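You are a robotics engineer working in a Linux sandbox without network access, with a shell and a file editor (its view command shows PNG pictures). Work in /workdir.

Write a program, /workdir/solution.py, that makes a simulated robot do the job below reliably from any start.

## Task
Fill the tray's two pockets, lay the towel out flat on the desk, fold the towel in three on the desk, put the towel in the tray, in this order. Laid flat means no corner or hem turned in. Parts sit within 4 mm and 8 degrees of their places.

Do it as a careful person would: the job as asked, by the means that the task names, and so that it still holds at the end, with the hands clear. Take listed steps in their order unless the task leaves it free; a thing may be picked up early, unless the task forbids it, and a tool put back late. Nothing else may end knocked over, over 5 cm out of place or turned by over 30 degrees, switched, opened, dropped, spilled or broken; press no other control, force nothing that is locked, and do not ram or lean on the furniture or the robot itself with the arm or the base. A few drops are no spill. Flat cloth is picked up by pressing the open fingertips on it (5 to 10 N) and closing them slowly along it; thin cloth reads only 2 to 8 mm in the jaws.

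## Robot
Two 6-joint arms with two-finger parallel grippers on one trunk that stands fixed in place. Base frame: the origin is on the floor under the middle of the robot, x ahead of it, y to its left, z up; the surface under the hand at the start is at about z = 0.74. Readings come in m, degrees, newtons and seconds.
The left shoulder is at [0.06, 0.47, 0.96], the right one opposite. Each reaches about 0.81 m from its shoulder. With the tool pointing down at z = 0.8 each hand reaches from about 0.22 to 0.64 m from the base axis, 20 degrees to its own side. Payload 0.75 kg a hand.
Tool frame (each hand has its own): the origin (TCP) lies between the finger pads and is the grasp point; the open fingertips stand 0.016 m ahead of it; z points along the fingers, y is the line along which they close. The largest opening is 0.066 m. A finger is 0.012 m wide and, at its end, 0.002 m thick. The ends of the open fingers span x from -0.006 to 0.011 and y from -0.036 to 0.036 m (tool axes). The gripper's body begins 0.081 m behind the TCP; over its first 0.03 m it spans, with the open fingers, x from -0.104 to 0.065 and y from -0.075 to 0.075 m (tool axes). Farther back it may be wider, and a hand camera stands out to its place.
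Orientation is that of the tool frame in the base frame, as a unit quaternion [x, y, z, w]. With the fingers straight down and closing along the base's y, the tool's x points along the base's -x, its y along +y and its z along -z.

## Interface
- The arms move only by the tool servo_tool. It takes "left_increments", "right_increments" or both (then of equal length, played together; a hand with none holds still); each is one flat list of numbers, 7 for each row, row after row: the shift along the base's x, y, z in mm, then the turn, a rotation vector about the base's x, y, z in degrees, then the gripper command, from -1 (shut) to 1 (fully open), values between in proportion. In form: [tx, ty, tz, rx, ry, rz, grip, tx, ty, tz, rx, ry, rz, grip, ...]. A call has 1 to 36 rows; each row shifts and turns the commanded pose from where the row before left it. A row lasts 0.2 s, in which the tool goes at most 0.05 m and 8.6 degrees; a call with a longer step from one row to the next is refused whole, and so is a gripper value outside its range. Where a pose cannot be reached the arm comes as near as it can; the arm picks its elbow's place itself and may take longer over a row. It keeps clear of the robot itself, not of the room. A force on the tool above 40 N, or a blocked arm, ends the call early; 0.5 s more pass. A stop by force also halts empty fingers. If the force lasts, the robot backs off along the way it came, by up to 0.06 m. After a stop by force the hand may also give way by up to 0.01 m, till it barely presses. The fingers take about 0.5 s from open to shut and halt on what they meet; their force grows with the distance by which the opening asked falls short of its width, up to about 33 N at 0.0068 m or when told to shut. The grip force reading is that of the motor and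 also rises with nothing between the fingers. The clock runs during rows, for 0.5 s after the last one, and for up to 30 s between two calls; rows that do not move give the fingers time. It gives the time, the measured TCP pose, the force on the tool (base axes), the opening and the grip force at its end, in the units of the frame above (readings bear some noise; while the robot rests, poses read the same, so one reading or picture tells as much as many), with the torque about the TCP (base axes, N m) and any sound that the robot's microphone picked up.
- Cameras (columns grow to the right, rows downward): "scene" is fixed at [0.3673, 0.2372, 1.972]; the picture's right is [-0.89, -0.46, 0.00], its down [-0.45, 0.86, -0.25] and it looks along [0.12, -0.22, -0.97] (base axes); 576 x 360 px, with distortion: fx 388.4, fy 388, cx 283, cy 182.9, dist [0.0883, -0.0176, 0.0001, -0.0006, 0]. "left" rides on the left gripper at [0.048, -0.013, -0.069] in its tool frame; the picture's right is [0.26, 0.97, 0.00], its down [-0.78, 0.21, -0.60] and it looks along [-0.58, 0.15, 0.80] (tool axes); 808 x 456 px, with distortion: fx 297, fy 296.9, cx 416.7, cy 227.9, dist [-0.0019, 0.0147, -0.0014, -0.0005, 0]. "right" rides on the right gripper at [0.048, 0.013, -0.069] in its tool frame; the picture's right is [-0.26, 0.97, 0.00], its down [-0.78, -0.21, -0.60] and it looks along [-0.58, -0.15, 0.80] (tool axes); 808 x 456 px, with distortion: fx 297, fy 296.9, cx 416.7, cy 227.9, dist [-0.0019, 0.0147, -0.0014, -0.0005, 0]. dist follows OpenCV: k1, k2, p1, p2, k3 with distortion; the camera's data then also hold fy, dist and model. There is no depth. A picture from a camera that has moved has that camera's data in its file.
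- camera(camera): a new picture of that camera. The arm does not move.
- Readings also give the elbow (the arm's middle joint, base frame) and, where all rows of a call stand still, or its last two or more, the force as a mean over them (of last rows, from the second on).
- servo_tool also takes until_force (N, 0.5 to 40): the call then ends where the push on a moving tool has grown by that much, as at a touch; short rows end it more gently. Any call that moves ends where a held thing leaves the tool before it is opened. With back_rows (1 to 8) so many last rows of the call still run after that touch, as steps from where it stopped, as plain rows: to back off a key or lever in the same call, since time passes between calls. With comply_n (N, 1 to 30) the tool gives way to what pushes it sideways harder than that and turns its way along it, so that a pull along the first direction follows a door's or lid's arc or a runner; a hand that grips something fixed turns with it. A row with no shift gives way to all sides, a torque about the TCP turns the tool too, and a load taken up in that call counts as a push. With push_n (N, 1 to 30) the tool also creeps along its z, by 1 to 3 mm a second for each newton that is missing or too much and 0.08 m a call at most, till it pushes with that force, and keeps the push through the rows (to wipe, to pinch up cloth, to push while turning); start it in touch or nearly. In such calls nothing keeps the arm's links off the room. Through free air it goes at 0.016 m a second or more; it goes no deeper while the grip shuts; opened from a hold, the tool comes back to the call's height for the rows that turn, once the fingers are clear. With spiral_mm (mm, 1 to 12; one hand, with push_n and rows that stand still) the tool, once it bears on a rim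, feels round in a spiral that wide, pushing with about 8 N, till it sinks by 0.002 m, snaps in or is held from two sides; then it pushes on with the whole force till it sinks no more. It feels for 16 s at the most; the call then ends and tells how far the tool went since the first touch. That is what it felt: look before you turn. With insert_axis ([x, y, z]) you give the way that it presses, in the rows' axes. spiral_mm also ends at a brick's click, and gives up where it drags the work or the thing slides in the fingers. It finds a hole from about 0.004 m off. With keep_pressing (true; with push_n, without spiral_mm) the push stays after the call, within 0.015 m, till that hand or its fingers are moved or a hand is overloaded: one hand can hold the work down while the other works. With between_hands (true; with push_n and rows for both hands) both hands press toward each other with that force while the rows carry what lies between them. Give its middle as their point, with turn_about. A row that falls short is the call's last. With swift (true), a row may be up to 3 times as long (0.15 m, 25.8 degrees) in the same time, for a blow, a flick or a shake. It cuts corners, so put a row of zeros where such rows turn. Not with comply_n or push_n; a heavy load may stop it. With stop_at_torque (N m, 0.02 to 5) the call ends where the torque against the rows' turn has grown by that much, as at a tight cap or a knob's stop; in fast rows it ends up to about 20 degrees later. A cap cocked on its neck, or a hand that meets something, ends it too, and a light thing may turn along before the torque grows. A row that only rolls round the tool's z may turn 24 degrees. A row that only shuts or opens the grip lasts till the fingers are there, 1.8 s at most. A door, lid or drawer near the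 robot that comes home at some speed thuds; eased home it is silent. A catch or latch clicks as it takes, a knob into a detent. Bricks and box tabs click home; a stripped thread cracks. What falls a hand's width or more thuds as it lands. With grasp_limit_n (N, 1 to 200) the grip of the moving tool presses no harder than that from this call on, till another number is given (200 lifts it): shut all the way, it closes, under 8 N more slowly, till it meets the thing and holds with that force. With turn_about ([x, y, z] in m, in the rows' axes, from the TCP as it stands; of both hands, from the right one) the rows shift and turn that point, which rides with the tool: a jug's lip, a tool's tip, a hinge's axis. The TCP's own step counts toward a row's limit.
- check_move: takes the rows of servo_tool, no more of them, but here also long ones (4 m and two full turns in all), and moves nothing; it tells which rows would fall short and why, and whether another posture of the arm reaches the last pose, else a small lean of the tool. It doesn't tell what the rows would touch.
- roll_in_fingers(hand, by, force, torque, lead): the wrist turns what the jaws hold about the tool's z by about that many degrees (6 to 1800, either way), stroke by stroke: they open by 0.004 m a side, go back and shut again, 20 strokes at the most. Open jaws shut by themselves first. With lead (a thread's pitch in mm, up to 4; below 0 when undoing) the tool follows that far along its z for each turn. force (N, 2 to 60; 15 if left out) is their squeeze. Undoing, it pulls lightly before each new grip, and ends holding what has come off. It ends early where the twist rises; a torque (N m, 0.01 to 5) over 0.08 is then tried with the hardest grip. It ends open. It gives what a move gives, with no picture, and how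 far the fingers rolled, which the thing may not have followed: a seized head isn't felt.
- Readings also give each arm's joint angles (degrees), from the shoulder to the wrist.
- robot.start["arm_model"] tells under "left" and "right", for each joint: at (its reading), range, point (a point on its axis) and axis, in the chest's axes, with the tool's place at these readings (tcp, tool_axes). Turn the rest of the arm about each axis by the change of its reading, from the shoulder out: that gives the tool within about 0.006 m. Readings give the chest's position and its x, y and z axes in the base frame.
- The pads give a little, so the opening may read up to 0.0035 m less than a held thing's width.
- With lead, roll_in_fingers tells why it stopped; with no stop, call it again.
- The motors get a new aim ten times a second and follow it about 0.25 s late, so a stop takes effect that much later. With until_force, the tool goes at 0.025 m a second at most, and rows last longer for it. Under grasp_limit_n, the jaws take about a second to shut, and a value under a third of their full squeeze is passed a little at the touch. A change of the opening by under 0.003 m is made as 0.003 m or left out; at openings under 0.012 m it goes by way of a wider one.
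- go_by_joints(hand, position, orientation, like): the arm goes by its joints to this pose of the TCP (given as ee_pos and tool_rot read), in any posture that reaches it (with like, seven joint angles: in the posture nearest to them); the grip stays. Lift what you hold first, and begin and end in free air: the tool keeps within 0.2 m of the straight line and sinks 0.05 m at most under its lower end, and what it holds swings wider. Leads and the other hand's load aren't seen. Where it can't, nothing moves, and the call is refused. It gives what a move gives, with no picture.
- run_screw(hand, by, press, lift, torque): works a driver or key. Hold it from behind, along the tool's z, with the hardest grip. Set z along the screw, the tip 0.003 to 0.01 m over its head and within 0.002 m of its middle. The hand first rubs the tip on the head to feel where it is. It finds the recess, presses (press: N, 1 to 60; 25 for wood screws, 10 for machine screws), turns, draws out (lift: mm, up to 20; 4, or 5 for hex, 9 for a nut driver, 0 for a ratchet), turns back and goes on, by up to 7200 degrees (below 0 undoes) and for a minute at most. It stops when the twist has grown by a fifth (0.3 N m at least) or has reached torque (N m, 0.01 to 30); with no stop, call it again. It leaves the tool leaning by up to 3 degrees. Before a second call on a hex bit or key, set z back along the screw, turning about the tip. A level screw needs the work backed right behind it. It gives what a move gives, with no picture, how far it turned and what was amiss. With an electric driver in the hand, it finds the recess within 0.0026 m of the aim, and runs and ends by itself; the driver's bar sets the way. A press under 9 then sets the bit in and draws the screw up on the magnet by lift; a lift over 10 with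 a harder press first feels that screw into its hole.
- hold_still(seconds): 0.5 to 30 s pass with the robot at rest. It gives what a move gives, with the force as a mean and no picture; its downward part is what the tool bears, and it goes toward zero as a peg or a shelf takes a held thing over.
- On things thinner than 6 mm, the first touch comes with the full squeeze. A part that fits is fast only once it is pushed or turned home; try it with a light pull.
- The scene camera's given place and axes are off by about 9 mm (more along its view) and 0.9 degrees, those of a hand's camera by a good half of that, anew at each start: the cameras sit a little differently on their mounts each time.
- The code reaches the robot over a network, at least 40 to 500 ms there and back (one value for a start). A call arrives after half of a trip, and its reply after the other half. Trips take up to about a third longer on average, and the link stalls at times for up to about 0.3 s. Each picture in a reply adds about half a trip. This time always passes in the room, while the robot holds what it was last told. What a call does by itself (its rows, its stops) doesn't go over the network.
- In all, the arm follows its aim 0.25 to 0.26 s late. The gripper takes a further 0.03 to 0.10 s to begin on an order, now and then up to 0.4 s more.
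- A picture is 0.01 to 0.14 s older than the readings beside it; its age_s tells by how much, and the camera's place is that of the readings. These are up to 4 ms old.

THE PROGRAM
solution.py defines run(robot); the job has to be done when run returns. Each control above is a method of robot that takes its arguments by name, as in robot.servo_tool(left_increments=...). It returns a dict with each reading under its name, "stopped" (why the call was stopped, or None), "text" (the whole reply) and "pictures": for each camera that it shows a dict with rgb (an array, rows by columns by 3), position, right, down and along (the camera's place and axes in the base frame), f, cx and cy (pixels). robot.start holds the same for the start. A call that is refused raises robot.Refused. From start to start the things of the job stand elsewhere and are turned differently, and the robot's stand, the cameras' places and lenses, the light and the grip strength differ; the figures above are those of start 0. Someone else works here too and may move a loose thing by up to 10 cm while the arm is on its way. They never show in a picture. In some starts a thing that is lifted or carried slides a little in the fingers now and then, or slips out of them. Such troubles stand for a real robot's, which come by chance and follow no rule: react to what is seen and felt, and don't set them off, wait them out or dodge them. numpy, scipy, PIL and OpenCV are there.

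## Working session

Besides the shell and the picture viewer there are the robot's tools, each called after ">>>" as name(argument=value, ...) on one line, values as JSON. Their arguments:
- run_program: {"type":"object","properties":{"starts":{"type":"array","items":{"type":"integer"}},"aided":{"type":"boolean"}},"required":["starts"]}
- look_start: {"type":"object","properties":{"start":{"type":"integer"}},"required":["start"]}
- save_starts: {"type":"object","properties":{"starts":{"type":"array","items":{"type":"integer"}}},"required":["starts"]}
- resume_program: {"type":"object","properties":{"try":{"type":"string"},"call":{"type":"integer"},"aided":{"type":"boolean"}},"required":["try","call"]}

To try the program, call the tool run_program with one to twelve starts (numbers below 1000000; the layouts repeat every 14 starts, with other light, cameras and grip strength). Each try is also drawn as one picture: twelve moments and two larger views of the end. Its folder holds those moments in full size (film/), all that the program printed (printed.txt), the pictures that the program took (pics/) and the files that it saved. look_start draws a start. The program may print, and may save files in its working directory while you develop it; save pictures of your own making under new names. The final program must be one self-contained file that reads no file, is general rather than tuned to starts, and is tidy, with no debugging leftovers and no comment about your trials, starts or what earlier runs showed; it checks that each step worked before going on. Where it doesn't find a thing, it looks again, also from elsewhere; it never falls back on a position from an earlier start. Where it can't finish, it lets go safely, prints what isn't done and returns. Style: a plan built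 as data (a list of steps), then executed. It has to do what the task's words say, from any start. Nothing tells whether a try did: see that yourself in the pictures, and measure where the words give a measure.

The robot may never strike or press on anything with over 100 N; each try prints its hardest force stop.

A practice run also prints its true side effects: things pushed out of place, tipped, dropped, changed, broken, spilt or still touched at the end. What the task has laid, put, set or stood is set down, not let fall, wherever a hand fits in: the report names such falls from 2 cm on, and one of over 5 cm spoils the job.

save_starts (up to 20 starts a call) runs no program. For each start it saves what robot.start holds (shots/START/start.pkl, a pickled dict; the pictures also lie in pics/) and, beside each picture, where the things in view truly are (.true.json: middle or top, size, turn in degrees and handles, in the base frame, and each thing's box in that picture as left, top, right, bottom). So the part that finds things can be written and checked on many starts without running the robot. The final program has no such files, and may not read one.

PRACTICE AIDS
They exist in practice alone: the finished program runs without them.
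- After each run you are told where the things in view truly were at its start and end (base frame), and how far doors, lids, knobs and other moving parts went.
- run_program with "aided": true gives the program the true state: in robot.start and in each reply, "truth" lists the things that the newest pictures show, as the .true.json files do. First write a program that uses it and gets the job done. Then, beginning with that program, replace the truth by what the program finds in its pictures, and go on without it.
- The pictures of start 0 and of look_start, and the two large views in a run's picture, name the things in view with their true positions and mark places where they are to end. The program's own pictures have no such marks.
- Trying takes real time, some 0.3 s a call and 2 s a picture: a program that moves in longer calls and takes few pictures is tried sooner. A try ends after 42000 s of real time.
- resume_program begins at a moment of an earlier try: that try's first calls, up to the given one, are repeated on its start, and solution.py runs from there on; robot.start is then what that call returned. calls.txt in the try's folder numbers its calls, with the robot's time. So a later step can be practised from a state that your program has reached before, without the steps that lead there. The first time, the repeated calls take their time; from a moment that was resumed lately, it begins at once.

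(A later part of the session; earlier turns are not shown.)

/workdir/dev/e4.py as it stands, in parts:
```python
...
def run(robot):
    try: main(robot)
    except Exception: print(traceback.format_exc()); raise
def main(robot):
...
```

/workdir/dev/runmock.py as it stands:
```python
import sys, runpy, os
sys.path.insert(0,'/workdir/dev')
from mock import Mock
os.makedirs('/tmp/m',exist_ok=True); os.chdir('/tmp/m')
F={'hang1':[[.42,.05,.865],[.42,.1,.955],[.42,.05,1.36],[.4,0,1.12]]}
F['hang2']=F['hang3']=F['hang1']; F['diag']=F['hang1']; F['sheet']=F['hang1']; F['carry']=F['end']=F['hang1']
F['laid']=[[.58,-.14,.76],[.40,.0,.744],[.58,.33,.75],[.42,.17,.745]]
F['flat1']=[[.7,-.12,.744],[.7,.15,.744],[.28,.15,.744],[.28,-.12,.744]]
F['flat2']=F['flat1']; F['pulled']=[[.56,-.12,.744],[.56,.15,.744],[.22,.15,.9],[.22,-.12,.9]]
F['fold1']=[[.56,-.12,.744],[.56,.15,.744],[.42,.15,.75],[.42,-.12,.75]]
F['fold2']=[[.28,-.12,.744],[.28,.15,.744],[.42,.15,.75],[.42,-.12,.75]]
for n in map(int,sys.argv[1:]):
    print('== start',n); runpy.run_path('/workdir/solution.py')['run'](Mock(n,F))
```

>>> run_program(starts=[1,2,3,4,6,7,8,9], aided=true)

```text
start 1: the program crashed; ended at 16 s after 6 calls; force stops 0; side effects: gt towel is still touched; picture: runs/006_start1/film.png
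truly, at the start (base frame, m): bath salts jar middle [0.286, 0.282, 0.773], turned -143.0 degrees; wrapped soap middle [0.426, 0.446, 0.765], turned 98.0 degrees; towel middle [0.536, 0.324, 0.759], its own corners [[0.538, 0.388, 0.743], [0.437, 0.311, 0.743], [0.636, 0.196, 0.743], [0.548, 0.436, 0.765]], 30% lying open; desk top [0.499, 0.01, 0.74], turned -90.0 degrees; tray top [0.478, -0.335, 0.745], turned -90.0 degrees; gift tray middle [0.445, -0.335, 0.757], turned -90.0 degrees
truly, at the end (base frame, m): bath salts jar middle [0.286, 0.282, 0.773], turned -143.0 degrees; wrapped soap middle [0.426, 0.446, 0.765], turned 98.0 degrees; towel middle [0.435, 0.059, 1.104], its own corners [[0.385, 0.085, 0.869], [0.555, 0.035, 0.981], [0.448, 0.031, 1.364], [0.441, 0.049, 1.099]], 10% lying open; desk top [0.499, 0.01, 0.74], turned -90.0 degrees; tray top [0.478, -0.335, 0.745], turned -90.0 degrees; gift tray middle [0.445, -0.335, 0.757], turned -90.0 degrees
Traceback (most recent call last):
  File "solution.py", line 179, in run
    try: main(robot)
         ~~~~^^^^^^^
  File "solution.py", line 190, in main
    g.go(right=air('right', [0.38, -0.14, 0.88], mint=65), n=[5]); towel(g, 'hang1', 'right')
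                                                                   ~~~~~^^^^^^^^^^^^^^^^^^^^^
  File "solution.py", line 118, in towel
    if hasattr(g.robot, 'fake'): return g.robot.fake(tag)
                                        ~~~~~~~~~~~~^^^^^
TypeError: Robot.__getattr__.<locals>.call() takes 0 positional arguments but 1 was given

start 2: the program crashed; ended at 17 s after 6 calls; force stops 0; side effects: gt towel is still touched; picture: runs/006_start2/film.png
truly, at the start (base frame, m): bath salts jar middle [0.344, 0.301, 0.773], turned 113.0 degrees; wrapped soap middle [0.343, 0.421, 0.765], turned -51.0 degrees; towel middle [0.55, 0.367, 0.759], its own corners [[0.528, 0.442, 0.743], [0.452, 0.323, 0.743], [0.695, 0.299, 0.743], [0.498, 0.439, 0.76]], 31% lying open; desk top [0.499, 0.01, 0.74], turned -90.0 degrees; tray top [0.478, -0.335, 0.745], turned -90.0 degrees; gift tray middle [0.445, -0.335, 0.757], turned -90.0 degrees
truly, at the end (base frame, m): bath salts jar middle [0.344, 0.301, 0.773], turned 113.0 degrees; wrapped soap middle [0.343, 0.421, 0.765], turned -51.0 degrees; towel middle [0.439, 0.043, 1.107], its own corners [[0.412, 0.009, 0.868], [0.502, 0.126, 0.988], [0.43, 0.046, 1.377], [0.447, 0.014, 1.107]], 11% lying open; desk top [0.499, 0.01, 0.74], turned -90.0 degrees; tray top [0.478, -0.335, 0.745], turned -90.0 degrees; gift tray middle [0.445, -0.335, 0.757], turned -90.0 degrees
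Traceback (most recent call last):
  File "solution.py", line 179, in run
    try: main(robot)
         ~~~~^^^^^^^
  File "solution.py", line 190, in main
    g.go(right=air('right', [0.38, -0.14, 0.88], mint=65), n=[5]); towel(g, 'hang1', 'right')
                                                                   ~~~~~^^^^^^^^^^^^^^^^^^^^^
  File "solution.py", line 118, in towel
    if hasattr(g.robot, 'fake'): return g.robot.fake(tag)
                                        ~~~~~~~~~~~~^^^^^
TypeError: Robot.__getattr__.<locals>.call() takes 0 positional arguments but 1 was given

start 3: the program crashed; ended at 21 s after 6 calls; force stops 0; side effects: gt towel is still touched; picture: runs/006_start3/film.png
truly, at the start (base frame, m): bath salts jar middle [0.403, 0.402, 0.773], turned -59.0 degrees; wrapped soap middle [0.3, 0.389, 0.765], turned -1.0 degrees; towel middle [0.549, 0.274, 0.759], its own corners [[0.556, 0.348, 0.743], [0.448, 0.266, 0.743], [0.645, 0.129, 0.743], [0.597, 0.386, 0.757]], 33% lying open; desk top [0.499, 0.01, 0.74], turned -90.0 degrees; tray top [0.478, -0.335, 0.745], turned -90.0 degrees; gift tray middle [0.445, -0.335, 0.757], turned -90.0 degrees
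truly, at the end (base frame, m): bath salts jar middle [0.403, 0.402, 0.773], turned -59.0 degrees; wrapped soap middle [0.3, 0.389, 0.765], turned -1.0 degrees; towel middle [0.412, 0.048, 1.122], its own corners [[0.382, 0.055, 0.885], [0.471, -0.008, 0.989], [0.444, 0.026, 1.382], [0.37, 0.034, 1.122]], 13% lying open; desk top [0.499, 0.01, 0.74], turned -90.0 degrees; tray top [0.478, -0.335, 0.745], turned -90.0 degrees; gift tray middle [0.445, -0.335, 0.757], turned -90.0 degrees
Traceback (most recent call last):
  File "solution.py", line 179, in run
    try: main(robot)
         ~~~~^^^^^^^
  File "solution.py", line 190, in main
    g.go(right=air('right', [0.38, -0.14, 0.88], mint=65), n=[5]); towel(g, 'hang1', 'right')
                                                                   ~~~~~^^^^^^^^^^^^^^^^^^^^^
  File "solution.py", line 118, in towel
    if hasattr(g.robot, 'fake'): return g.robot.fake(tag)
                                        ~~~~~~~~~~~~^^^^^
TypeError: Robot.__getattr__.<locals>.call() takes 0 positional arguments but 1 was given

start 4: the program crashed; ended at 16 s after 6 calls; force stops 0; side effects: gt towel is still touched; picture: runs/006_start4/film.png
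truly, at the start (base frame, m): bath salts jar middle [0.334, 0.278, 0.773], turned 91.0 degrees; wrapped soap middle [0.284, 0.439, 0.765], turned 98.0 degrees; towel middle [0.552, 0.306, 0.76], its own corners [[0.52, 0.36, 0.743], [0.475, 0.242, 0.743], [0.687, 0.297, 0.743], [0.484, 0.371, 0.745]], 27% lying open; desk top [0.499, 0.01, 0.74], turned -90.0 degrees; tray top [0.478, -0.335, 0.745], turned -90.0 degrees; gift tray middle [0.445, -0.335, 0.757], turned -90.0 degrees
truly, at the end (base frame, m): bath salts jar middle [0.334, 0.278, 0.773], turned 91.0 degrees; wrapped soap middle [0.284, 0.439, 0.765], turned 98.0 degrees; towel middle [0.414, 0.022, 1.125], its own corners [[0.396, -0.003, 0.887], [0.425, 0.061, 0.986], [0.446, 0.039, 1.376], [0.446, 0.055, 1.127]], 10% lying open; desk top [0.499, 0.01, 0.74], turned -90.0 degrees; tray top [0.478, -0.335, 0.745], turned -90.0 degrees; gift tray middle [0.445, -0.335, 0.757], turned -90.0 degrees
Traceback (most recent call last):
  File "solution.py", line 179, in run
    try: main(robot)
         ~~~~^^^^^^^
  File "solution.py", line 190, in main
    g.go(right=air('right', [0.38, -0.14, 0.88], mint=65), n=[5]); towel(g, 'hang1', 'right')
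                                                                   ~~~~~^^^^^^^^^^^^^^^^^^^^^
  File "solution.py", line 118, in towel
    if hasattr(g.robot, 'fake'): return g.robot.fake(tag)
                                        ~~~~~~~~~~~~^^^^^
TypeError: Robot.__getattr__.<locals>.call() takes 0 positional arguments but 1 was given

start 6: the program crashed; ended at 17 s after 6 calls; force stops 0; side effects: gt towel is still touched; picture: runs/006_start6/film.png
truly, at the start (base frame, m): bath salts jar middle [0.374, 0.338, 0.773], turned -149.0 degrees; wrapped soap middle [0.351, 0.402, 0.765], turned 5.0 degrees; towel middle [0.549, 0.338, 0.759], its own corners [[0.559, 0.406, 0.743], [0.448, 0.333, 0.743], [0.635, 0.191, 0.743], [0.592, 0.44, 0.753]], 32% lying open; desk top [0.499, 0.01, 0.74], turned -90.0 degrees; tray top [0.478, -0.335, 0.745], turned -90.0 degrees; gift tray middle [0.445, -0.335, 0.757], turned -90.0 degrees
truly, at the end (base frame, m): bath salts jar middle [0.374, 0.338, 0.773], turned -149.0 degrees; wrapped soap middle [0.351, 0.402, 0.765], turned 5.0 degrees; towel middle [0.428, 0.048, 1.105], its own corners [[0.418, 0.064, 0.869], [0.514, 0.024, 0.975], [0.441, 0.025, 1.366], [0.461, 0.074, 1.101]], 9% lying open; desk top [0.499, 0.01, 0.74], turned -90.0 degrees; tray top [0.478, -0.335, 0.745], turned -90.0 degrees; gift tray middle [0.445, -0.335, 0.757], turned -90.0 degrees
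Traceback (most recent call last):
  File "solution.py", line 179, in run
    try: main(robot)
         ~~~~^^^^^^^
  File "solution.py", line 190, in main
    g.go(right=air('right', [0.38, -0.14, 0.88], mint=65), n=[5]); towel(g, 'hang1', 'right')
                                                                   ~~~~~^^^^^^^^^^^^^^^^^^^^^
  File "solution.py", line 118, in towel
    if hasattr(g.robot, 'fake'): return g.robot.fake(tag)
                                        ~~~~~~~~~~~~^^^^^
TypeError: Robot.__getattr__.<locals>.call() takes 0 positional arguments but 1 was given

start 7: the program crashed; ended at 16 s after 6 calls; force stops 0; side effects: gt towel is still touched; picture: runs/006_start7/film.png
truly, at the start (base frame, m): bath salts jar middle [0.226, 0.287, 0.773], turned -133.0 degrees; wrapped soap middle [0.308, 0.324, 0.765], turned -34.0 degrees; towel middle [0.487, 0.305, 0.76], its own corners [[0.51, 0.372, 0.743], [0.387, 0.316, 0.743], [0.574, 0.177, 0.743], [0.484, 0.396, 0.76]], 29% lying open; desk top [0.449, 0.01, 0.74], turned -90.0 degrees; tray top [0.428, -0.335, 0.745], turned -90.0 degrees; gift tray middle [0.395, -0.335, 0.757], turned -90.0 degrees
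truly, at the end (base frame, m): bath salts jar middle [0.226, 0.287, 0.773], turned -133.0 degrees; wrapped soap middle [0.308, 0.324, 0.765], turned -34.0 degrees; towel middle [0.442, 0.036, 1.099], its own corners [[0.389, 0.002, 0.856], [0.509, -0.036, 0.972], [0.441, 0.04, 1.366], [0.502, 0.0, 1.124]], 12% lying open; desk top [0.449, 0.01, 0.74], turned -90.0 degrees; tray top [0.428, -0.335, 0.745], turned -90.0 degrees; gift tray middle [0.395, -0.335, 0.757], turned -90.0 degrees
Traceback (most recent call last):
  File "solution.py", line 179, in run
    try: main(robot)
         ~~~~^^^^^^^
  File "solution.py", line 190, in main
    g.go(right=air('right', [0.38, -0.14, 0.88], mint=65), n=[5]); towel(g, 'hang1', 'right')
                                                                   ~~~~~^^^^^^^^^^^^^^^^^^^^^
  File "solution.py", line 118, in towel
    if hasattr(g.robot, 'fake'): return g.robot.fake(tag)
                                        ~~~~~~~~~~~~^^^^^
TypeError: Robot.__getattr__.<locals>.call() takes 0 positional arguments but 1 was given

start 8: the program crashed; ended at 21 s after 6 calls; force stops 0; side effects: gt towel is still touched; picture: runs/006_start8/film.png
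truly, at the start (base frame, m): bath salts jar middle [0.268, 0.32, 0.773], turned 138.0 degrees; wrapped soap middle [0.344, 0.433, 0.765], turned 58.0 degrees; towel middle [0.458, 0.356, 0.758], its own corners [[0.379, 0.374, 0.743], [0.36, 0.32, 0.744], [0.596, 0.259, 0.743], [0.465, 0.484, 0.743]], 33% lying open; desk top [0.449, 0.01, 0.74], turned -90.0 degrees; tray top [0.428, -0.335, 0.745], turned -90.0 degrees; gift tray middle [0.395, -0.335, 0.757], turned -90.0 degrees
truly, at the end (base frame, m): bath salts jar middle [0.268, 0.32, 0.773], turned 138.0 degrees; wrapped soap middle [0.344, 0.433, 0.765], turned 58.0 degrees; towel middle [0.445, 0.042, 1.105], its own corners [[0.416, 0.043, 0.863], [0.527, 0.096, 0.987], [0.439, 0.038, 1.376], [0.489, 0.042, 1.11]], 10% lying open; desk top [0.449, 0.01, 0.74], turned -90.0 degrees; tray top [0.428, -0.335, 0.745], turned -90.0 degrees; gift tray middle [0.395, -0.335, 0.757], turned -90.0 degrees
Traceback (most recent call last):
  File "solution.py", line 179, in run
    try: main(robot)
         ~~~~^^^^^^^
  File "solution.py", line 190, in main
    g.go(right=air('right', [0.38, -0.14, 0.88], mint=65), n=[5]); towel(g, 'hang1', 'right')
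                                                                   ~~~~~^^^^^^^^^^^^^^^^^^^^^
  File "solution.py", line 118, in towel
    if hasattr(g.robot, 'fake'): return g.robot.fake(tag)
                                        ~~~~~~~~~~~~^^^^^
TypeError: Robot.__getattr__.<locals>.call() takes 0 positional arguments but 1 was given

start 9: the program crashed; ended at 17 s after 6 calls; force stops 0; side effects: gt towel is still touched; picture: runs/006_start9/film.png
truly, at the start (base frame, m): bath salts jar middle [0.301, 0.316, 0.773], turned -104.0 degrees; wrapped soap middle [0.394, 0.422, 0.765], turned 32.0 degrees; towel middle [0.533, 0.283, 0.76], its own corners [[0.529, 0.35, 0.743], [0.438, 0.253, 0.743], [0.641, 0.15, 0.743], [0.583, 0.395, 0.754]], 30% lying open; desk top [0.499, 0.01, 0.74], turned -90.0 degrees; tray top [0.478, -0.335, 0.745], turned -90.0 degrees; gift tray middle [0.445, -0.335, 0.757], turned -90.0 degrees
truly, at the end (base frame, m): bath salts jar middle [0.301, 0.316, 0.773], turned -104.0 degrees; wrapped soap middle [0.394, 0.422, 0.765], turned 32.0 degrees; towel middle [0.42, 0.065, 1.115], its own corners [[0.406, 0.085, 0.878], [0.497, 0.094, 0.987], [0.441, 0.031, 1.371], [0.447, 0.073, 1.109]], 9% lying open; desk top [0.499, 0.01, 0.74], turned -90.0 degrees; tray top [0.478, -0.335, 0.745], turned -90.0 degrees; gift tray middle [0.445, -0.335, 0.757], turned -90.0 degrees
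Traceback (most recent call last):
  File "solution.py", line 179, in run
    try: main(robot)
         ~~~~^^^^^^^
  File "solution.py", line 190, in main
    g.go(right=air('right', [0.38, -0.14, 0.88], mint=65), n=[5]); towel(g, 'hang1', 'right')
                                                                   ~~~~~^^^^^^^^^^^^^^^^^^^^^
  File "solution.py", line 118, in towel
    if hasattr(g.robot, 'fake'): return g.robot.fake(tag)
                                        ~~~~~~~~~~~~^^^^^
TypeError: Robot.__getattr__.<locals>.call() takes 0 positional arguments but 1 was given
```

```bash
cd /workdir && sed -i "s/hasattr(g.robot, 'fake')/type(g.robot).__name__ == 'Mock'/" dev/cl.py && sed -i "s/print(traceback.format_exc()); raise/print(traceback.format_exc())/" dev/e4.py && cat dev/lib0.py dev/cl.py dev/e4.py > solution.py; python dev/runmock.py 1 | tail -2; cat /tmp/m/log.txt | tail -3; cat runs/006_start3/log.txt | cut -c1-600
```

```text
carry t=106.4
end t=117.6
   pose right [ 0.35  -0.105  0.758] yaw 0 tilt 0
  pressed t 101.00000000000003 right [np.float64(0.35250000000000026), np.float64(-0.1049999999999999), 0.756] cmd [ 0.3525 -0.105   0.751 ] F [-0.5, -1.0, -0.8] w 0.0661 0.0 q [63.1, 31.3, 0.0, 63.6, 0.0, 86.4, 62.8]
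  shut t 103.90000000000003 right [np.float64(0.35250000000000026), np.float64(-0.1049999999999999), np.float64(0.7840000000000003)] cmd [ 0.3525 -0.105   0.784 ] F [-0.5, -1.0, -0.8] w 0.0661 0.0 q [63.1, 31.3, 0.0, 63.6, 0.0, 86.4, 62.8]
VAR (0.035, 0.6, 1.0)
  short right [ 0.2954 -0.1592  0.9204] [ 0.3  -0.17  0.9 ] time: 3.3 | left_ee_pos: [0.4368, 0.3877, 1.043] | left_tool_rot: [0.001, 1.0, 0.002, -0.01] | left_ft_force: [-1.8, 0.2, 0.1] | left_wrist_torque: [0.08, -0.09, 0.0] | left_gripper_width: 0.0659 | left_gripper_force: 0.1 | left_joint angles: [12.3, 5.9, 0.0, 85.9, 0.0, 89.4, 12.2] | left_elbow: [0.1481, 0.4508, 1.
   pose left [0.6329 0.1473 0.758 ] yaw -56 tilt 26
  pressed t 6.9 left [0.632, 0.1534, 0.7602] cmd [0.6302 0.1513 0.7505] F [-11.2, 4.2, 11.1] w 0.0658 0.1 q [24.8, 62.8, 0.0, 47.9, 19.0, 47.4, -41.7]
  short left [0.6258 0.1585 0.7679] [0.6302 0.1513 0.7882] time: 15.8 | left_ee_pos: [0.6258, 0.1585, 0.7679] | left_tool_rot: [0.459, 0.861, -0.112, 0.186] | left_ft_force: [14.0, -5.8, -3.8] | left_wrist_torque: [-0.03, -0.06, -0.03] | left_gripper_width: 0.0043 | left_gripper_force: 33.5 | left_joint angles: [24.5, 61.5, 0.0, 48.3, 18.2, 50.5, -40.8] | left_elbow: [0.32
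  shut t 15.8 left [0.6258, 0.1585, 0.7679] cmd [0.6302 0.1513 0.7882] F [14.0, -5.8, -3.8] w 0.0043 33.5 q [24.5, 61.5, 0.0, 48.3, 18.2, 50.5, -40.8]
  short right [ 0.3077 -0.1591  0.9066] [ 0.38 -0.14  0.88] time: 20.8 | left_ee_pos: [0.4255, 0.0488, 1.353] | left_tool_rot: [0.322, 0.699, -0.264, 0.582] | left_ft_force: [-0.7, 2.0, -0.8] | left_wrist_torque: [0.12, 0.06, 0.07] | left_gripper_width: 0.0043 | left_gripper_force: 33.2 | left_joint angles: [49.0, 7.0, 0.0, 55.4, 0.3, 38.3, -0.7] | left_elbow: [0.123, 0.397
Traceback (most recent call last):
  File "solution.py", line 179, in run
    try: main(robot)
         ~~~~^^^^^^^
  File "solution.py", line 190, in main
    g.go(right=air('right', [0.38, -0.14, 0.88], mint=65), n=[5]); towel(g, 'hang1', 'right')
                                                                   ~~~~~^^^^^^^^^^^^^^^^^^^^^
  File "solution.py", line 118, in towel
    if hasattr(g.robot, 'fake'): return g.robot.fake(tag)
                                        ~~~~~~~~~~~~^^^^^
TypeError: Robot.__getattr__.<locals>.call() takes 0 positional arguments but 1 was given
```

>>> run_program(starts=[1,2,3,4,6,7,8,9], aided=true)

```text
start 1: the program ran to its end; ended at 100 s after 95 calls; force stops 0; side effects: none; picture: runs/007_start1/film.png
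truly, at the start (base frame, m): bath salts jar middle [0.286, 0.282, 0.773], turned -143.0 degrees; wrapped soap middle [0.426, 0.446, 0.765], turned 98.0 degrees; towel middle [0.536, 0.324, 0.759], its own corners [[0.538, 0.388, 0.743], [0.437, 0.311, 0.743], [0.636, 0.196, 0.743], [0.548, 0.436, 0.765]], 30% lying open; desk top [0.499, 0.01, 0.74], turned -90.0 degrees; tray top [0.478, -0.335, 0.745], turned -90.0 degrees; gift tray middle [0.445, -0.335, 0.757], turned -90.0 degrees
truly, at the end (base frame, m): bath salts jar middle [0.286, 0.282, 0.773], turned -143.0 degrees; wrapped soap middle [0.426, 0.446, 0.765], turned 98.0 degrees; towel middle [0.436, -0.091, 0.759], its own corners [[0.528, -0.059, 0.743], [0.446, -0.198, 0.743], [0.471, -0.054, 0.754], [0.356, 0.083, 0.743]], 32% lying open; desk top [0.499, 0.01, 0.74], turned -90.0 degrees; tray top [0.478, -0.335, 0.745], turned -90.0 degrees; gift tray middle [0.445, -0.335, 0.757], turned -90.0 degrees

start 2: the program ran to its end; ended at 113 s after 95 calls; force stops 0; side effects: none; picture: runs/007_start2/film.png
truly, at the start (base frame, m): bath salts jar middle [0.344, 0.301, 0.773], turned 113.0 degrees; wrapped soap middle [0.343, 0.421, 0.765], turned -51.0 degrees; towel middle [0.55, 0.367, 0.759], its own corners [[0.528, 0.442, 0.743], [0.452, 0.323, 0.743], [0.695, 0.299, 0.743], [0.498, 0.439, 0.76]], 31% lying open; desk top [0.499, 0.01, 0.74], turned -90.0 degrees; tray top [0.478, -0.335, 0.745], turned -90.0 degrees; gift tray middle [0.445, -0.335, 0.757], turned -90.0 degrees
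truly, at the end (base frame, m): bath salts jar middle [0.344, 0.301, 0.774], turned 113.0 degrees; wrapped soap middle [0.343, 0.421, 0.765], turned -51.0 degrees; towel middle [0.36, 0.086, 0.757], its own corners [[0.388, -0.065, 0.745], [0.37, -0.061, 0.743], [0.395, 0.279, 0.749], [0.459, 0.187, 0.759]], 33% lying open; desk top [0.499, 0.01, 0.74], turned -90.0 degrees; tray top [0.478, -0.335, 0.745], turned -90.0 degrees; gift tray middle [0.445, -0.335, 0.757], turned -90.0 degrees

start 3: the program ran to its end; ended at 128 s after 95 calls; force stops 1, the hardest at 40 N; side effects: none; picture: runs/007_start3/film.png
truly, at the start (base frame, m): bath salts jar middle [0.403, 0.402, 0.773], turned -59.0 degrees; wrapped soap middle [0.3, 0.389, 0.765], turned -1.0 degrees; towel middle [0.549, 0.274, 0.759], its own corners [[0.556, 0.348, 0.743], [0.448, 0.266, 0.743], [0.645, 0.129, 0.743], [0.597, 0.386, 0.757]], 33% lying open; desk top [0.499, 0.01, 0.74], turned -90.0 degrees; tray top [0.478, -0.335, 0.745], turned -90.0 degrees; gift tray middle [0.445, -0.335, 0.757], turned -90.0 degrees
truly, at the end (base frame, m): bath salts jar middle [0.403, 0.402, 0.773], turned -59.0 degrees; wrapped soap middle [0.3, 0.389, 0.765], turned -1.0 degrees; towel middle [0.384, 0.071, 0.753], its own corners [[0.313, -0.152, 0.743], [0.337, -0.023, 0.743], [0.419, 0.326, 0.756], [0.429, 0.058, 0.752]], 36% lying open; desk top [0.499, 0.01, 0.74], turned -90.0 degrees; tray top [0.478, -0.335, 0.745], turned -90.0 degrees; gift tray middle [0.445, -0.335, 0.757], turned -90.0 degrees

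start 4: the program ran to its end; ended at 130 s after 95 calls; force stops 2, the hardest at 40 N; side effects: none; picture: runs/007_start4/film.png
truly, at the start (base frame, m): bath salts jar middle [0.334, 0.278, 0.773], turned 91.0 degrees; wrapped soap middle [0.284, 0.439, 0.765], turned 98.0 degrees; towel middle [0.552, 0.306, 0.76], its own corners [[0.52, 0.36, 0.743], [0.475, 0.242, 0.743], [0.687, 0.297, 0.743], [0.484, 0.371, 0.745]], 27% lying open; desk top [0.499, 0.01, 0.74], turned -90.0 degrees; tray top [0.478, -0.335, 0.745], turned -90.0 degrees; gift tray middle [0.445, -0.335, 0.757], turned -90.0 degrees
truly, at the end (base frame, m): bath salts jar middle [0.334, 0.278, 0.774], turned 91.0 degrees; wrapped soap middle [0.284, 0.439, 0.765], turned 98.0 degrees; towel middle [0.466, -0.355, 0.767], its own corners [[0.594, -0.352, 0.748], [0.452, -0.295, 0.748], [0.458, -0.279, 0.748], [0.606, -0.35, 0.748]], 28% lying open; desk top [0.499, 0.01, 0.74], turned -90.0 degrees; gift tray middle [0.445, -0.335, 0.757], turned -90.0 degrees

start 6: the program ran to its end; ended at 138 s after 95 calls; force stops 2, the hardest at 41 N; side effects: none; picture: runs/007_start6/film.png
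truly, at the start (base frame, m): bath salts jar middle [0.374, 0.338, 0.773], turned -149.0 degrees; wrapped soap middle [0.351, 0.402, 0.765], turned 5.0 degrees; towel middle [0.549, 0.338, 0.759], its own corners [[0.559, 0.406, 0.743], [0.448, 0.333, 0.743], [0.635, 0.191, 0.743], [0.592, 0.44, 0.753]], 32% lying open; desk top [0.499, 0.01, 0.74], turned -90.0 degrees; tray top [0.478, -0.335, 0.745], turned -90.0 degrees; gift tray middle [0.445, -0.335, 0.757], turned -90.0 degrees
truly, at the end (base frame, m): bath salts jar middle [0.374, 0.338, 0.773], turned -149.0 degrees; wrapped soap middle [0.351, 0.402, 0.765], turned 5.0 degrees; towel middle [0.472, -0.304, 0.762], its own corners [[0.533, -0.258, 0.761], [0.318, -0.347, 0.772], [0.568, -0.427, 0.749], [0.608, -0.225, 0.743]], 39% lying open; desk top [0.499, 0.01, 0.74], turned -90.0 degrees; tray top [0.478, -0.335, 0.745], turned -90.0 degrees; gift tray middle [0.445, -0.335, 0.757], turned -90.0 degrees

start 7: the program ran to its end; ended at 118 s after 95 calls; force stops 0; side effects: none; picture: runs/007_start7/film.png
truly, at the start (base frame, m): bath salts jar middle [0.226, 0.287, 0.773], turned -133.0 degrees; wrapped soap middle [0.308, 0.324, 0.765], turned -34.0 degrees; towel middle [0.487, 0.305, 0.76], its own corners [[0.51, 0.372, 0.743], [0.387, 0.316, 0.743], [0.574, 0.177, 0.743], [0.484, 0.396, 0.76]], 29% lying open; desk top [0.449, 0.01, 0.74], turned -90.0 degrees; tray top [0.428, -0.335, 0.745], turned -90.0 degrees; gift tray middle [0.395, -0.335, 0.757], turned -90.0 degrees
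truly, at the end (base frame, m): bath salts jar middle [0.226, 0.287, 0.773], turned -133.0 degrees; wrapped soap middle [0.308, 0.324, 0.765], turned -34.0 degrees; towel middle [0.484, -0.265, 0.762], its own corners [[0.288, -0.322, 0.761], [0.522, -0.366, 0.748], [0.483, -0.079, 0.749], [0.612, -0.197, 0.75]], 43% lying open; desk top [0.449, 0.01, 0.74], turned -90.0 degrees; tray top [0.428, -0.335, 0.745], turned -90.0 degrees; gift tray middle [0.395, -0.335, 0.757], turned -90.0 degrees

start 8: the program ran to its end; ended at 118 s after 95 calls; force stops 0; side effects: none; picture: runs/007_start8/film.png
truly, at the start (base frame, m): bath salts jar middle [0.268, 0.32, 0.773], turned 138.0 degrees; wrapped soap middle [0.344, 0.433, 0.765], turned 58.0 degrees; towel middle [0.458, 0.356, 0.758], its own corners [[0.379, 0.374, 0.743], [0.36, 0.32, 0.744], [0.596, 0.259, 0.743], [0.465, 0.484, 0.743]], 33% lying open; desk top [0.449, 0.01, 0.74], turned -90.0 degrees; tray top [0.428, -0.335, 0.745], turned -90.0 degrees; gift tray middle [0.395, -0.335, 0.757], turned -90.0 degrees
truly, at the end (base frame, m): bath salts jar middle [0.268, 0.32, 0.773], turned 138.0 degrees; wrapped soap middle [0.344, 0.433, 0.765], turned 58.0 degrees; towel middle [0.697, -0.046, 0.766], its own corners [[0.728, -0.125, 0.743], [0.747, -0.018, 0.763], [0.706, 0.094, 0.743], [0.734, -0.082, 0.743]], 21% lying open; desk top [0.449, 0.01, 0.74], turned -90.0 degrees; tray top [0.428, -0.335, 0.745], turned -90.0 degrees; gift tray middle [0.395, -0.335, 0.757], turned -90.0 degrees

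start 9: the program ran to its end; ended at 118 s after 95 calls; force stops 0; side effects: none; picture: runs/007_start9/film.png
truly, at the start (base frame, m): bath salts jar middle [0.301, 0.316, 0.773], turned -104.0 degrees; wrapped soap middle [0.394, 0.422, 0.765], turned 32.0 degrees; towel middle [0.533, 0.283, 0.76], its own corners [[0.529, 0.35, 0.743], [0.438, 0.253, 0.743], [0.641, 0.15, 0.743], [0.583, 0.395, 0.754]], 30% lying open; desk top [0.499, 0.01, 0.74], turned -90.0 degrees; tray top [0.478, -0.335, 0.745], turned -90.0 degrees; gift tray middle [0.445, -0.335, 0.757], turned -90.0 degrees
truly, at the end (base frame, m): bath salts jar middle [0.301, 0.316, 0.773], turned -104.0 degrees; wrapped soap middle [0.394, 0.422, 0.765], turned 32.0 degrees; towel middle [0.384, 0.019, 0.762], its own corners [[0.396, -0.118, 0.744], [0.519, -0.048, 0.743], [0.334, 0.104, 0.743], [0.405, 0.03, 0.743]], 27% lying open; desk top [0.499, 0.01, 0.74], turned -90.0 degrees; tray top [0.478, -0.335, 0.745], turned -90.0 degrees; gift tray middle [0.445, -0.335, 0.757], turned -90.0 degrees
```

```bash
cd /workdir; for s in 1 2 3 4 6 7 8 9; do echo "== $s"; grep -E "^(VAR|hang3|span|diag|laid|sheet|flat|fold|pulled|airgrip|  stopped)" runs/007_start$s/log.txt | cut -c1-210; done
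```

```text
== 1
VAR (0.045, 1.0, 0.5)
hang3 t 19.0 open 0.09 top 1.367 [[0.415, 0.062, 0.871], [0.471, -0.007, 0.968], [0.448, 0.037, 1.367], [0.454, 0.038, 1.105]] sides [0.132 0.402 0.262 0.238] {}
airgrip t 22.3 right [0.4157, 0.0648, 0.8886] cmd [0.415 0.062 0.891] F [-3.4, -6.0, 1.0] w 0.0 19.2 q [57.1, 37.1, 0.0, 91.8, -170.1, 13.5, 170.2]
span 0.463635050443773
diag t 25.3 open 0.1 top 1.262 [[0.367, 0.193, 0.789], [0.411, 0.151, 0.882], [0.414, 0.132, 1.261], [0.398, 0.188, 1.025]] sides [0.111 0.379 0.243 0.238] {}
laid t 30.4 open 0.23 top 0.808 [[0.361, 0.182, 0.743], [0.391, 0.11, 0.743], [0.427, 0.16, 0.743], [0.439, 0.214, 0.743]] sides [0.078 0.062 0.055 0.084] {}
sheet t 39.4 open 0.16 top 0.881 [[0.372, 0.17, 0.744], [0.414, 0.103, 0.748], [0.401, 0.157, 0.768], [0.393, 0.253, 0.743]] sides [0.079 0.059 0.1   0.086] {}
flat1 t 46.1 open 0.23 top 0.812 [[0.363, 0.141, 0.746], [0.377, 0.056, 0.743], [0.397, 0.129, 0.759], [0.317, 0.248, 0.743]] sides [0.086 0.077 0.144 0.117] {}
flat2 t 59.1 open 0.25 top 0.807 [[0.467, -0.031, 0.743], [0.399, 0.006, 0.743], [0.515, 0.087, 0.743], [0.447, 0.15, 0.745]] sides [0.077 0.141 0.093 0.182] {}
pulled t 68.1 open 0.2 top 0.84 [[0.417, -0.044, 0.743], [0.354, -0.023, 0.821], [0.432, 0.086, 0.743], [0.39, 0.138, 0.808]] sides [0.102 0.155 0.093 0.195] {}
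fold1 t 72.9 open 0.3 top 0.802 [[0.434, -0.056, 0.743], [0.322, -0.067, 0.743], [0.412, 0.085, 0.745], [0.328, 0.18, 0.743]] sides [0.113 0.177 0.127 0.259] {}
fold2 t 83.9 open 0.3 top 0.801 [[0.434, -0.056, 0.743], [0.322, -0.067, 0.743], [0.412, 0.085, 0.745], [0.322, 0.179, 0.743]] sides [0.113 0.177 0.13  0.26 ] {}
== 2
VAR (0.02, 0.3, 1.0)
hang3 t 18.5 open 0.1 top 1.378 [[0.396, 0.007, 0.866], [0.454, 0.112, 0.98], [0.441, 0.033, 1.378], [0.463, -0.029, 1.137]] sides [0.165 0.406 0.25  0.281] {}
airgrip t 21.3 right [0.4015, 0.0053, 0.884] cmd [0.396 0.007 0.886] F [-2.5, -6.2, 2.1] w 0.0 19.6 q [55.5, 29.8, 0.0, 107.0, -170.0, 20.7, 170.4]
span 0.4713482152294628
diag t 24.2 open 0.17 top 1.253 [[0.387, 0.0, 0.901], [0.355, 0.15, 0.859], [0.403, 0.147, 1.253], [0.421, 0.096, 1.033]] sides [0.159 0.397 0.227 0.167] {}
laid t 30.4 open 0.3 top 0.943 [[0.385, -0.003, 0.903], [0.374, -0.052, 0.744], [0.405, 0.276, 0.747], [0.459, 0.177, 0.757]] sides [0.167 0.329 0.113 0.243] {}
sheet t 37.4 open 0.27 top 0.945 [[0.385, -0.01, 0.902], [0.363, -0.05, 0.755], [0.405, 0.276, 0.747], [0.46, 0.176, 0.757]] sides [0.154 0.329 0.115 0.247] {}
flat1 t 43.3 open 0.31 top 0.809 [[0.39, -0.047, 0.748], [0.368, -0.061, 0.743], [0.405, 0.275, 0.748], [0.465, 0.162, 0.767]] sides [0.027 0.338 0.129 0.223] {}
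  stopped: stopped in row 10 (left hand): the arm was blocked (arm near the other arm); the commanded pose is now the measured one
flat2 t 60.7 open 0.31 top 0.809 [[0.39, -0.047, 0.748], [0.368, -0.061, 0.743], [0.405, 0.275, 0.748], [0.465, 0.162, 0.767]] sides [0.027 0.338 0.129 0.223] {}
  stopped: stopped in row 1 (left hand): the arm was blocked (arm near the other arm); the commanded pose is now the measured one
pulled t 69.0 open 0.31 top 0.809 [[0.39, -0.047, 0.748], [0.368, -0.061, 0.743], [0.405, 0.275, 0.748], [0.465, 0.162, 0.767]] sides [0.027 0.338 0.129 0.223] {}
fold1 t 75.0 open 0.31 top 0.809 [[0.39, -0.047, 0.748], [0.368, -0.061, 0.743], [0.405, 0.275, 0.748], [0.465, 0.162, 0.767]] sides [0.027 0.338 0.129 0.223] {}
fold2 t 90.4 open 0.32 top 0.809 [[0.39, -0.047, 0.748], [0.368, -0.061, 0.743], [0.395, 0.279, 0.749], [0.459, 0.187, 0.759]] sides [0.027 0.341 0.113 0.244] {}
== 3
VAR (0.035, 0.6, 1.0)
hang3 t 24.8 open 0.1 top 1.382 [[0.417, 0.115, 0.886], [0.494, -0.019, 0.994], [0.446, 0.029, 1.382], [0.431, 0.042, 1.109]] sides [0.189 0.394 0.274 0.235] {}
airgrip t 27.2 right [0.4217, 0.1159, 0.8974] cmd [0.417 0.115 0.906] F [-12.0, -1.1, 2.8] w 0.0003 32.1 q [58.5, 43.6, 0.0, 77.1, -173.5, 5.4, 172.1]
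span 0.46082884024331633
diag t 31.0 open 0.28 top 1.129 [[0.335, -0.053, 0.997], [0.397, 0.054, 0.877], [0.355, 0.232, 1.115], [0.323, 0.138, 0.946]] sides [0.172 0.3   0.196 0.198] {}
laid t 36.2 open 0.24 top 0.982 [[0.349, -0.094, 0.974], [0.338, -0.101, 0.743], [0.3, 0.26, 0.747], [0.389, 0.008, 0.753]] sides [0.231 0.363 0.267 0.247] {}
  stopped: stopped in row 1 (right hand): the held thing left the tool; the commanded pose is now the measured one
sheet t 47.5 open 0.36 top 0.778 [[0.333, -0.231, 0.743], [0.337, -0.101, 0.743], [0.301, 0.259, 0.749], [0.395, 0.01, 0.751]] sides [0.13  0.362 0.266 0.249] {}
flat1 t 52.6 open 0.36 top 0.778 [[0.333, -0.231, 0.743], [0.337, -0.101, 0.743], [0.301, 0.259, 0.749], [0.395, 0.01, 0.751]] sides [0.13  0.362 0.266 0.249] {}
flat2 t 67.7 open 0.36 top 0.779 [[0.316, -0.15, 0.743], [0.34, -0.017, 0.743], [0.447, 0.327, 0.754], [0.432, 0.067, 0.752]] sides [0.135 0.36  0.26  0.246] {}
  stopped: stopped in row 11 (left hand): the force on the tool passed its limit at 40 N (the readings are from after the stop) (hand on the other arm); the commanded pose is now the measured one
pulled t 78.0 open 0.35 top 0.779 [[0.316, -0.15, 0.743], [0.34, -0.017, 0.743], [0.447, 0.327, 0.754], [0.431, 0.067, 0.752]] sides [0.135 0.36  0.26  0.246] {}
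fold1 t 83.2 open 0.35 top 0.779 [[0.316, -0.15, 0.743], [0.34, -0.017, 0.743], [0.447, 0.327, 0.754], [0.431, 0.067, 0.752]] sides [0.135 0.36  0.26  0.246] {}
fold2 t 107.2 open 0.36 top 0.779 [[0.313, -0.152, 0.743], [0.337, -0.023, 0.743], [0.419, 0.326, 0.756], [0.429, 0.058, 0.752]] sides [0.131 0.359 0.268 0.24 ] {}
== 4
VAR (0.035, 0.6, 1.0)
hang3 t 18.8 open 0.1 top 1.377 [[0.39, 0.012, 0.886], [0.45, 0.106, 0.993], [0.445, 0.038, 1.377], [0.449, 0.053, 1.128]] sides [0.155 0.39  0.249 0.252] {}
airgrip t 22.0 right [0.3926, 0.0087, 0.8989] cmd [0.39  0.012 0.906] F [3.8, 6.2, -4.4] w 0.0 26.1 q [55.8, 27.4, 0.0, 107.2, -173.9, 18.0, 173.2]
span 0.45617152475795775
diag t 24.6 open 0.1 top 1.273 [[0.344, 0.209, 0.803], [0.434, 0.163, 0.884], [0.414, 0.13, 1.27], [0.4, 0.189, 1.046]] sides [0.13  0.388 0.232 0.25 ] {}
laid t 30.5 open 0.21 top 0.809 [[0.344, 0.21, 0.743], [0.422, 0.189, 0.743], [0.419, 0.114, 0.772], [0.427, 0.261, 0.743]] sides [0.081 0.08  0.15  0.097] {}
sheet t 40.7 open 0.15 top 0.87 [[0.368, 0.188, 0.743], [0.414, 0.168, 0.795], [0.407, 0.079, 0.787], [0.458, 0.216, 0.805]] sides [0.072 0.09  0.147 0.113] {}
flat1 t 47.3 open 0.19 top 0.819 [[0.372, 0.174, 0.743], [0.431, 0.102, 0.746], [0.371, 0.067, 0.754], [0.462, 0.218, 0.75]] sides [0.093 0.07  0.176 0.1  ] {}
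  stopped: stopped in row 1 (left hand): the arm was blocked (hand on the other arm); the commanded pose is now the measured one
flat2 t 72.0 open 0.2 top 0.807 [[0.374, 0.177, 0.743], [0.42, 0.094, 0.743], [0.324, 0.053, 0.769], [0.414, 0.161, 0.801]] sides [0.095 0.108 0.144 0.072] {}
  stopped: stopped in row 9 (left hand): the arm was blocked (hand on the other arm); the commanded pose is now the measured one
  stopped: stopped in row 5 (right hand): the force on the tool passed its limit at 40 N (the readings are from after the stop) (hand on the other arm); the commanded pose is now the measured one
pulled t 82.5 open 0.2 top 0.807 [[0.374, 0.177, 0.743], [0.42, 0.094, 0.743], [0.324, 0.053, 0.769], [0.414, 0.161, 0.801]] sides [0.095 0.108 0.144 0.072] {}
fold1 t 90.7 open 0.2 top 0.805 [[0.374, 0.179, 0.743], [0.423, 0.093, 0.746], [0.322, 0.053, 0.766], [0.413, 0.164, 0.796]] sides [0.099 0.11  0.147 0.067] {}
  stopped: stopped in row 1 (left hand): the arm was blocked (hand on the other arm); the commanded pose is now the measured one
fold2 t 104.2 open 0.2 top 0.805 [[0.356, 0.18, 0.743], [0.421, 0.101, 0.746], [0.321, 0.05, 0.766], [0.403, 0.176, 0.787]] sides [0.102 0.114 0.152 0.065] {}
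  stopped: stopped in row 3 (right hand): the force on the tool passed its limit at 40 N (the readings are from after the stop); the commanded pose is now the measured one
== 6
VAR (0.025, 0.5, 0.0)
hang3 t 22.6 open 0.09 top 1.367 [[0.411, 0.076, 0.871], [0.502, -0.014, 0.978], [0.44, 0.025, 1.367], [0.462, 0.067, 1.102]] sides [0.167 0.396 0.269 0.237] {}
airgrip t 26.5 right [0.4101, 0.0711, 0.8659] cmd [0.411 0.076 0.891] F [2.0, 3.0, -3.1] w 0.0 25.3 q [57.4, 40.0, 0.0, 90.6, -175.8, 13.7, 176.1]
span 0.4904121226070986
diag t 31.4 open 0.1 top 1.123 [[0.307, 0.25, 0.75], [0.334, 0.238, 0.752], [0.346, 0.282, 1.101], [0.351, 0.346, 0.892]] sides [0.03  0.352 0.219 0.177] {}
laid t 38.0 open 0.19 top 0.827 [[0.308, 0.25, 0.743], [0.33, 0.241, 0.744], [0.366, 0.305, 0.767], [0.26, 0.436, 0.743]] sides [0.024 0.077 0.17  0.192] {}
sheet t 50.6 open 0.2 top 0.998 [[0.339, 0.168, 0.961], [0.342, 0.159, 0.977], [0.175, 0.302, 0.767], [0.397, 0.251, 0.81]] sides [0.019 0.304 0.232 0.182] {}
flat1 t 56.9 open 0.25 top 0.817 [[0.411, 0.151, 0.759], [0.297, 0.079, 0.781], [0.198, 0.202, 0.743], [0.403, 0.236, 0.743]] sides [0.137 0.162 0.208 0.087] {}
flat2 t 73.9 open 0.25 top 0.817 [[0.411, 0.151, 0.759], [0.297, 0.079, 0.781], [0.198, 0.202, 0.743], [0.403, 0.236, 0.743]] sides [0.137 0.162 0.208 0.087] {}
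  stopped: stopped in row 2 (right hand): the force on the tool passed its limit at 40 N (the readings are from after the stop) (hand on the other arm); the commanded pose is now the measured one
pulled t 87.1 open 0.25 top 0.817 [[0.41, 0.151, 0.759], [0.296, 0.078, 0.772], [0.198, 0.202, 0.743], [0.403, 0.236, 0.743]] sides [0.136 0.161 0.208 0.087] {}
fold1 t 93.0 open 0.25 top 0.817 [[0.41, 0.151, 0.759], [0.296, 0.078, 0.772], [0.198, 0.202, 0.743], [0.403, 0.236, 0.743]] sides [0.136 0.161 0.208 0.087] {}
  stopped: stopped in row 7 (right hand): the force on the tool passed its limit at 41 N (the readings are from after the stop) (hand on the other arm); the commanded pose is now the measured one
  stopped: stopped in row 10 (left hand): the arm was blocked (hand on the other arm); the commanded pose is now the measured one
fold2 t 111.1 open 0.25 top 0.817 [[0.407, 0.149, 0.757], [0.296, 0.075, 0.766], [0.198, 0.202, 0.743], [0.403, 0.236, 0.743]] sides [0.134 0.162 0.208 0.088] {}
== 7
VAR (0.045, 1.0, 0.5)
hang3 t 18.7 open 0.09 top 1.365 [[0.412, 0.02, 0.855], [0.406, -0.04, 0.972], [0.431, 0.043, 1.365], [0.475, -0.029, 1.127]] sides [0.132 0.402 0.253 0.283] {}
airgrip t 21.8 right [0.4114, 0.0191, 0.8647] cmd [0.412 0.02  0.875] F [-1.0, -2.8, 0.3] w 0.0024 24.0 q [55.3, 34.5, 0.0, 102.3, -171.2, 20.2, 171.3]
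span 0.48761260238020915
diag t 24.9 open 0.13 top 1.255 [[0.391, -0.003, 0.899], [0.466, 0.109, 0.853], [0.396, 0.157, 1.255], [0.422, 0.147, 1.013]] sides [0.142 0.411 0.244 0.191] {}
laid t 30.3 open 0.26 top 0.932 [[0.388, -0.004, 0.899], [0.472, 0.009, 0.743], [0.422, 0.271, 0.751], [0.419, 0.23, 0.743]] sides [0.178 0.267 0.042 0.283] {}
sheet t 45.4 open 0.28 top 0.913 [[0.383, -0.008, 0.898], [0.493, 0.004, 0.743], [0.377, 0.288, 0.747], [0.437, 0.214, 0.743]] sides [0.19  0.307 0.095 0.276] {}
flat1 t 51.9 open 0.38 top 0.81 [[0.429, -0.108, 0.743], [0.476, -0.002, 0.743], [0.358, 0.287, 0.748], [0.445, 0.213, 0.743]] sides [0.116 0.312 0.114 0.321] {}
flat2 t 70.7 open 0.38 top 0.81 [[0.428, -0.108, 0.743], [0.476, -0.002, 0.743], [0.358, 0.287, 0.748], [0.445, 0.213, 0.743]] sides [0.116 0.312 0.114 0.321] {}
pulled t 79.0 open 0.38 top 0.81 [[0.428, -0.108, 0.743], [0.476, -0.002, 0.743], [0.358, 0.287, 0.748], [0.445, 0.213, 0.743]] sides [0.116 0.312 0.114 0.321] {}
fold1 t 85.4 open 0.38 top 0.81 [[0.428, -0.108, 0.743], [0.476, -0.002, 0.743], [0.358, 0.287, 0.748], [0.445, 0.213, 0.743]] sides [0.116 0.312 0.114 0.321] {}
fold2 t 97.9 open 0.39 top 0.804 [[0.446, -0.111, 0.743], [0.49, 0.001, 0.743], [0.355, 0.293, 0.748], [0.455, 0.22, 0.743]] sides [0.12  0.322 0.124 0.331] {}
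== 8
VAR (0.035, 0.6, 1.0)
hang3 t 24.4 open 0.1 top 1.374 [[0.399, 0.022, 0.863], [0.457, 0.117, 0.981], [0.441, 0.035, 1.374], [0.455, 0.077, 1.106]] sides [0.162 0.402 0.272 0.255] {}
airgrip t 33.4 right [0.3995, 0.0256, 0.8803] cmd [0.399 0.022 0.883] F [-2.0, -4.9, 1.9] w 0.0032 7.2 q [56.7, 32.3, 0.0, 103.0, -170.1, 19.3, 170.3]
span 0.47454139966919634
diag t 36.7 open 0.2 top 1.252 [[0.366, -0.014, 0.904], [0.39, 0.179, 0.859], [0.405, 0.151, 1.252], [0.384, 0.276, 1.019]] sides [0.2   0.394 0.265 0.312] {}
laid t 42.4 open 0.32 top 0.957 [[0.364, -0.016, 0.904], [0.409, -0.061, 0.743], [0.391, 0.292, 0.749], [0.407, 0.163, 0.743]] sides [0.173 0.354 0.13  0.245] {}
sheet t 49.9 open 0.32 top 0.95 [[0.367, -0.025, 0.903], [0.414, -0.066, 0.743], [0.367, 0.277, 0.743], [0.414, 0.149, 0.743]] sides [0.172 0.346 0.136 0.241] {}
flat1 t 57.0 open 0.33 top 0.794 [[0.444, 0.1, 0.756], [0.43, -0.056, 0.743], [0.367, 0.275, 0.743], [0.415, 0.143, 0.743]] sides [0.157 0.337 0.14  0.053] {}
flat2 t 75.6 open 0.21 top 0.815 [[0.728, -0.125, 0.743], [0.747, -0.018, 0.763], [0.706, 0.094, 0.743], [0.734, -0.082, 0.743]] sides [0.11  0.121 0.178 0.043] {}
pulled t 84.2 open 0.21 top 0.815 [[0.728, -0.125, 0.743], [0.747, -0.018, 0.763], [0.706, 0.094, 0.743], [0.734, -0.082, 0.743]] sides [0.11  0.121 0.178 0.043] {}
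fold1 t 89.0 open 0.21 top 0.815 [[0.728, -0.125, 0.743], [0.747, -0.018, 0.763], [0.706, 0.094, 0.743], [0.734, -0.082, 0.743]] sides [0.11  0.121 0.178 0.043] {}
fold2 t 101.5 open 0.21 top 0.815 [[0.728, -0.125, 0.743], [0.747, -0.018, 0.763], [0.706, 0.094, 0.743], [0.734, -0.082, 0.743]] sides [0.11  0.121 0.178 0.043] {}
== 9
VAR (0.02, 0.3, 1.0)
hang3 t 20.8 open 0.09 top 1.374 [[0.403, 0.088, 0.88], [0.469, 0.083, 0.982], [0.441, 0.031, 1.372], [0.443, 0.065, 1.108]] sides [0.122 0.394 0.266 0.233] {}
airgrip t 24.3 right [0.3989, 0.0978, 0.8977] cmd [0.403 0.088 0.9  ] F [-5.6, -5.2, 2.3] w 0.0 32.5 q [59.1, 38.6, 0.0, 82.4, -157.8, -0.6, 160.6]
span 0.4593353241369532
diag t 26.5 open 0.1 top 1.324 [[0.387, 0.075, 0.89], [0.446, 0.045, 0.938], [0.426, 0.068, 1.319], [0.416, 0.072, 1.066]] sides [0.082 0.382 0.253 0.178] {}
laid t 32.9 open 0.14 top 1.078 [[0.386, 0.068, 0.892], [0.45, 0.013, 0.938], [0.37, 0.14, 0.828], [0.433, 0.064, 1.055]] sides [0.096 0.186 0.248 0.17 ] {}
sheet t 39.2 open 0.13 top 1.082 [[0.389, 0.056, 0.896], [0.449, 0.001, 0.947], [0.403, 0.134, 0.826], [0.437, 0.052, 1.041]] sides [0.096 0.186 0.233 0.153] {}
flat1 t 44.4 open 0.13 top 1.145 [[0.37, 0.008, 0.961], [0.431, -0.052, 1.018], [0.369, 0.084, 0.876], [0.422, 0.022, 1.105]] sides [0.103 0.206 0.243 0.154] {}
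  stopped: stopped in row 4 (left hand): the arm was blocked (hand on the other arm); the commanded pose is now the measured one
flat2 t 63.1 open 0.12 top 1.18 [[0.366, -0.043, 1.001], [0.43, -0.027, 1.067], [0.34, 0.089, 0.867], [0.455, 0.08, 0.972]] sides [0.093 0.248 0.156 0.155] {}
  stopped: stopped in row 5 (left hand): the arm was blocked; the commanded pose is now the measured one
pulled t 72.8 open 0.14 top 1.025 [[0.304, -0.039, 0.855], [0.401, -0.014, 0.932], [0.298, 0.062, 0.743], [0.418, 0.09, 0.743]] sides [0.126 0.228 0.123 0.205] {}
fold1 t 79.2 open 0.26 top 0.822 [[0.376, -0.108, 0.744], [0.506, -0.056, 0.743], [0.334, 0.104, 0.743], [0.404, 0.029, 0.743]] sides [0.14  0.235 0.103 0.14 ] {}
  stopped: stopped in row 11 (left hand): the arm was blocked (hand on the other arm); the commanded pose is now the measured one
fold2 t 93.0 open 0.26 top 0.822 [[0.376, -0.108, 0.744], [0.506, -0.056, 0.743], [0.334, 0.104, 0.743], [0.404, 0.029, 0.743]] sides [0.14  0.235 0.103 0.14 ] {}
  stopped: stopped in row 3 (right hand): the held thing left the tool; the commanded pose is now the measured one
```

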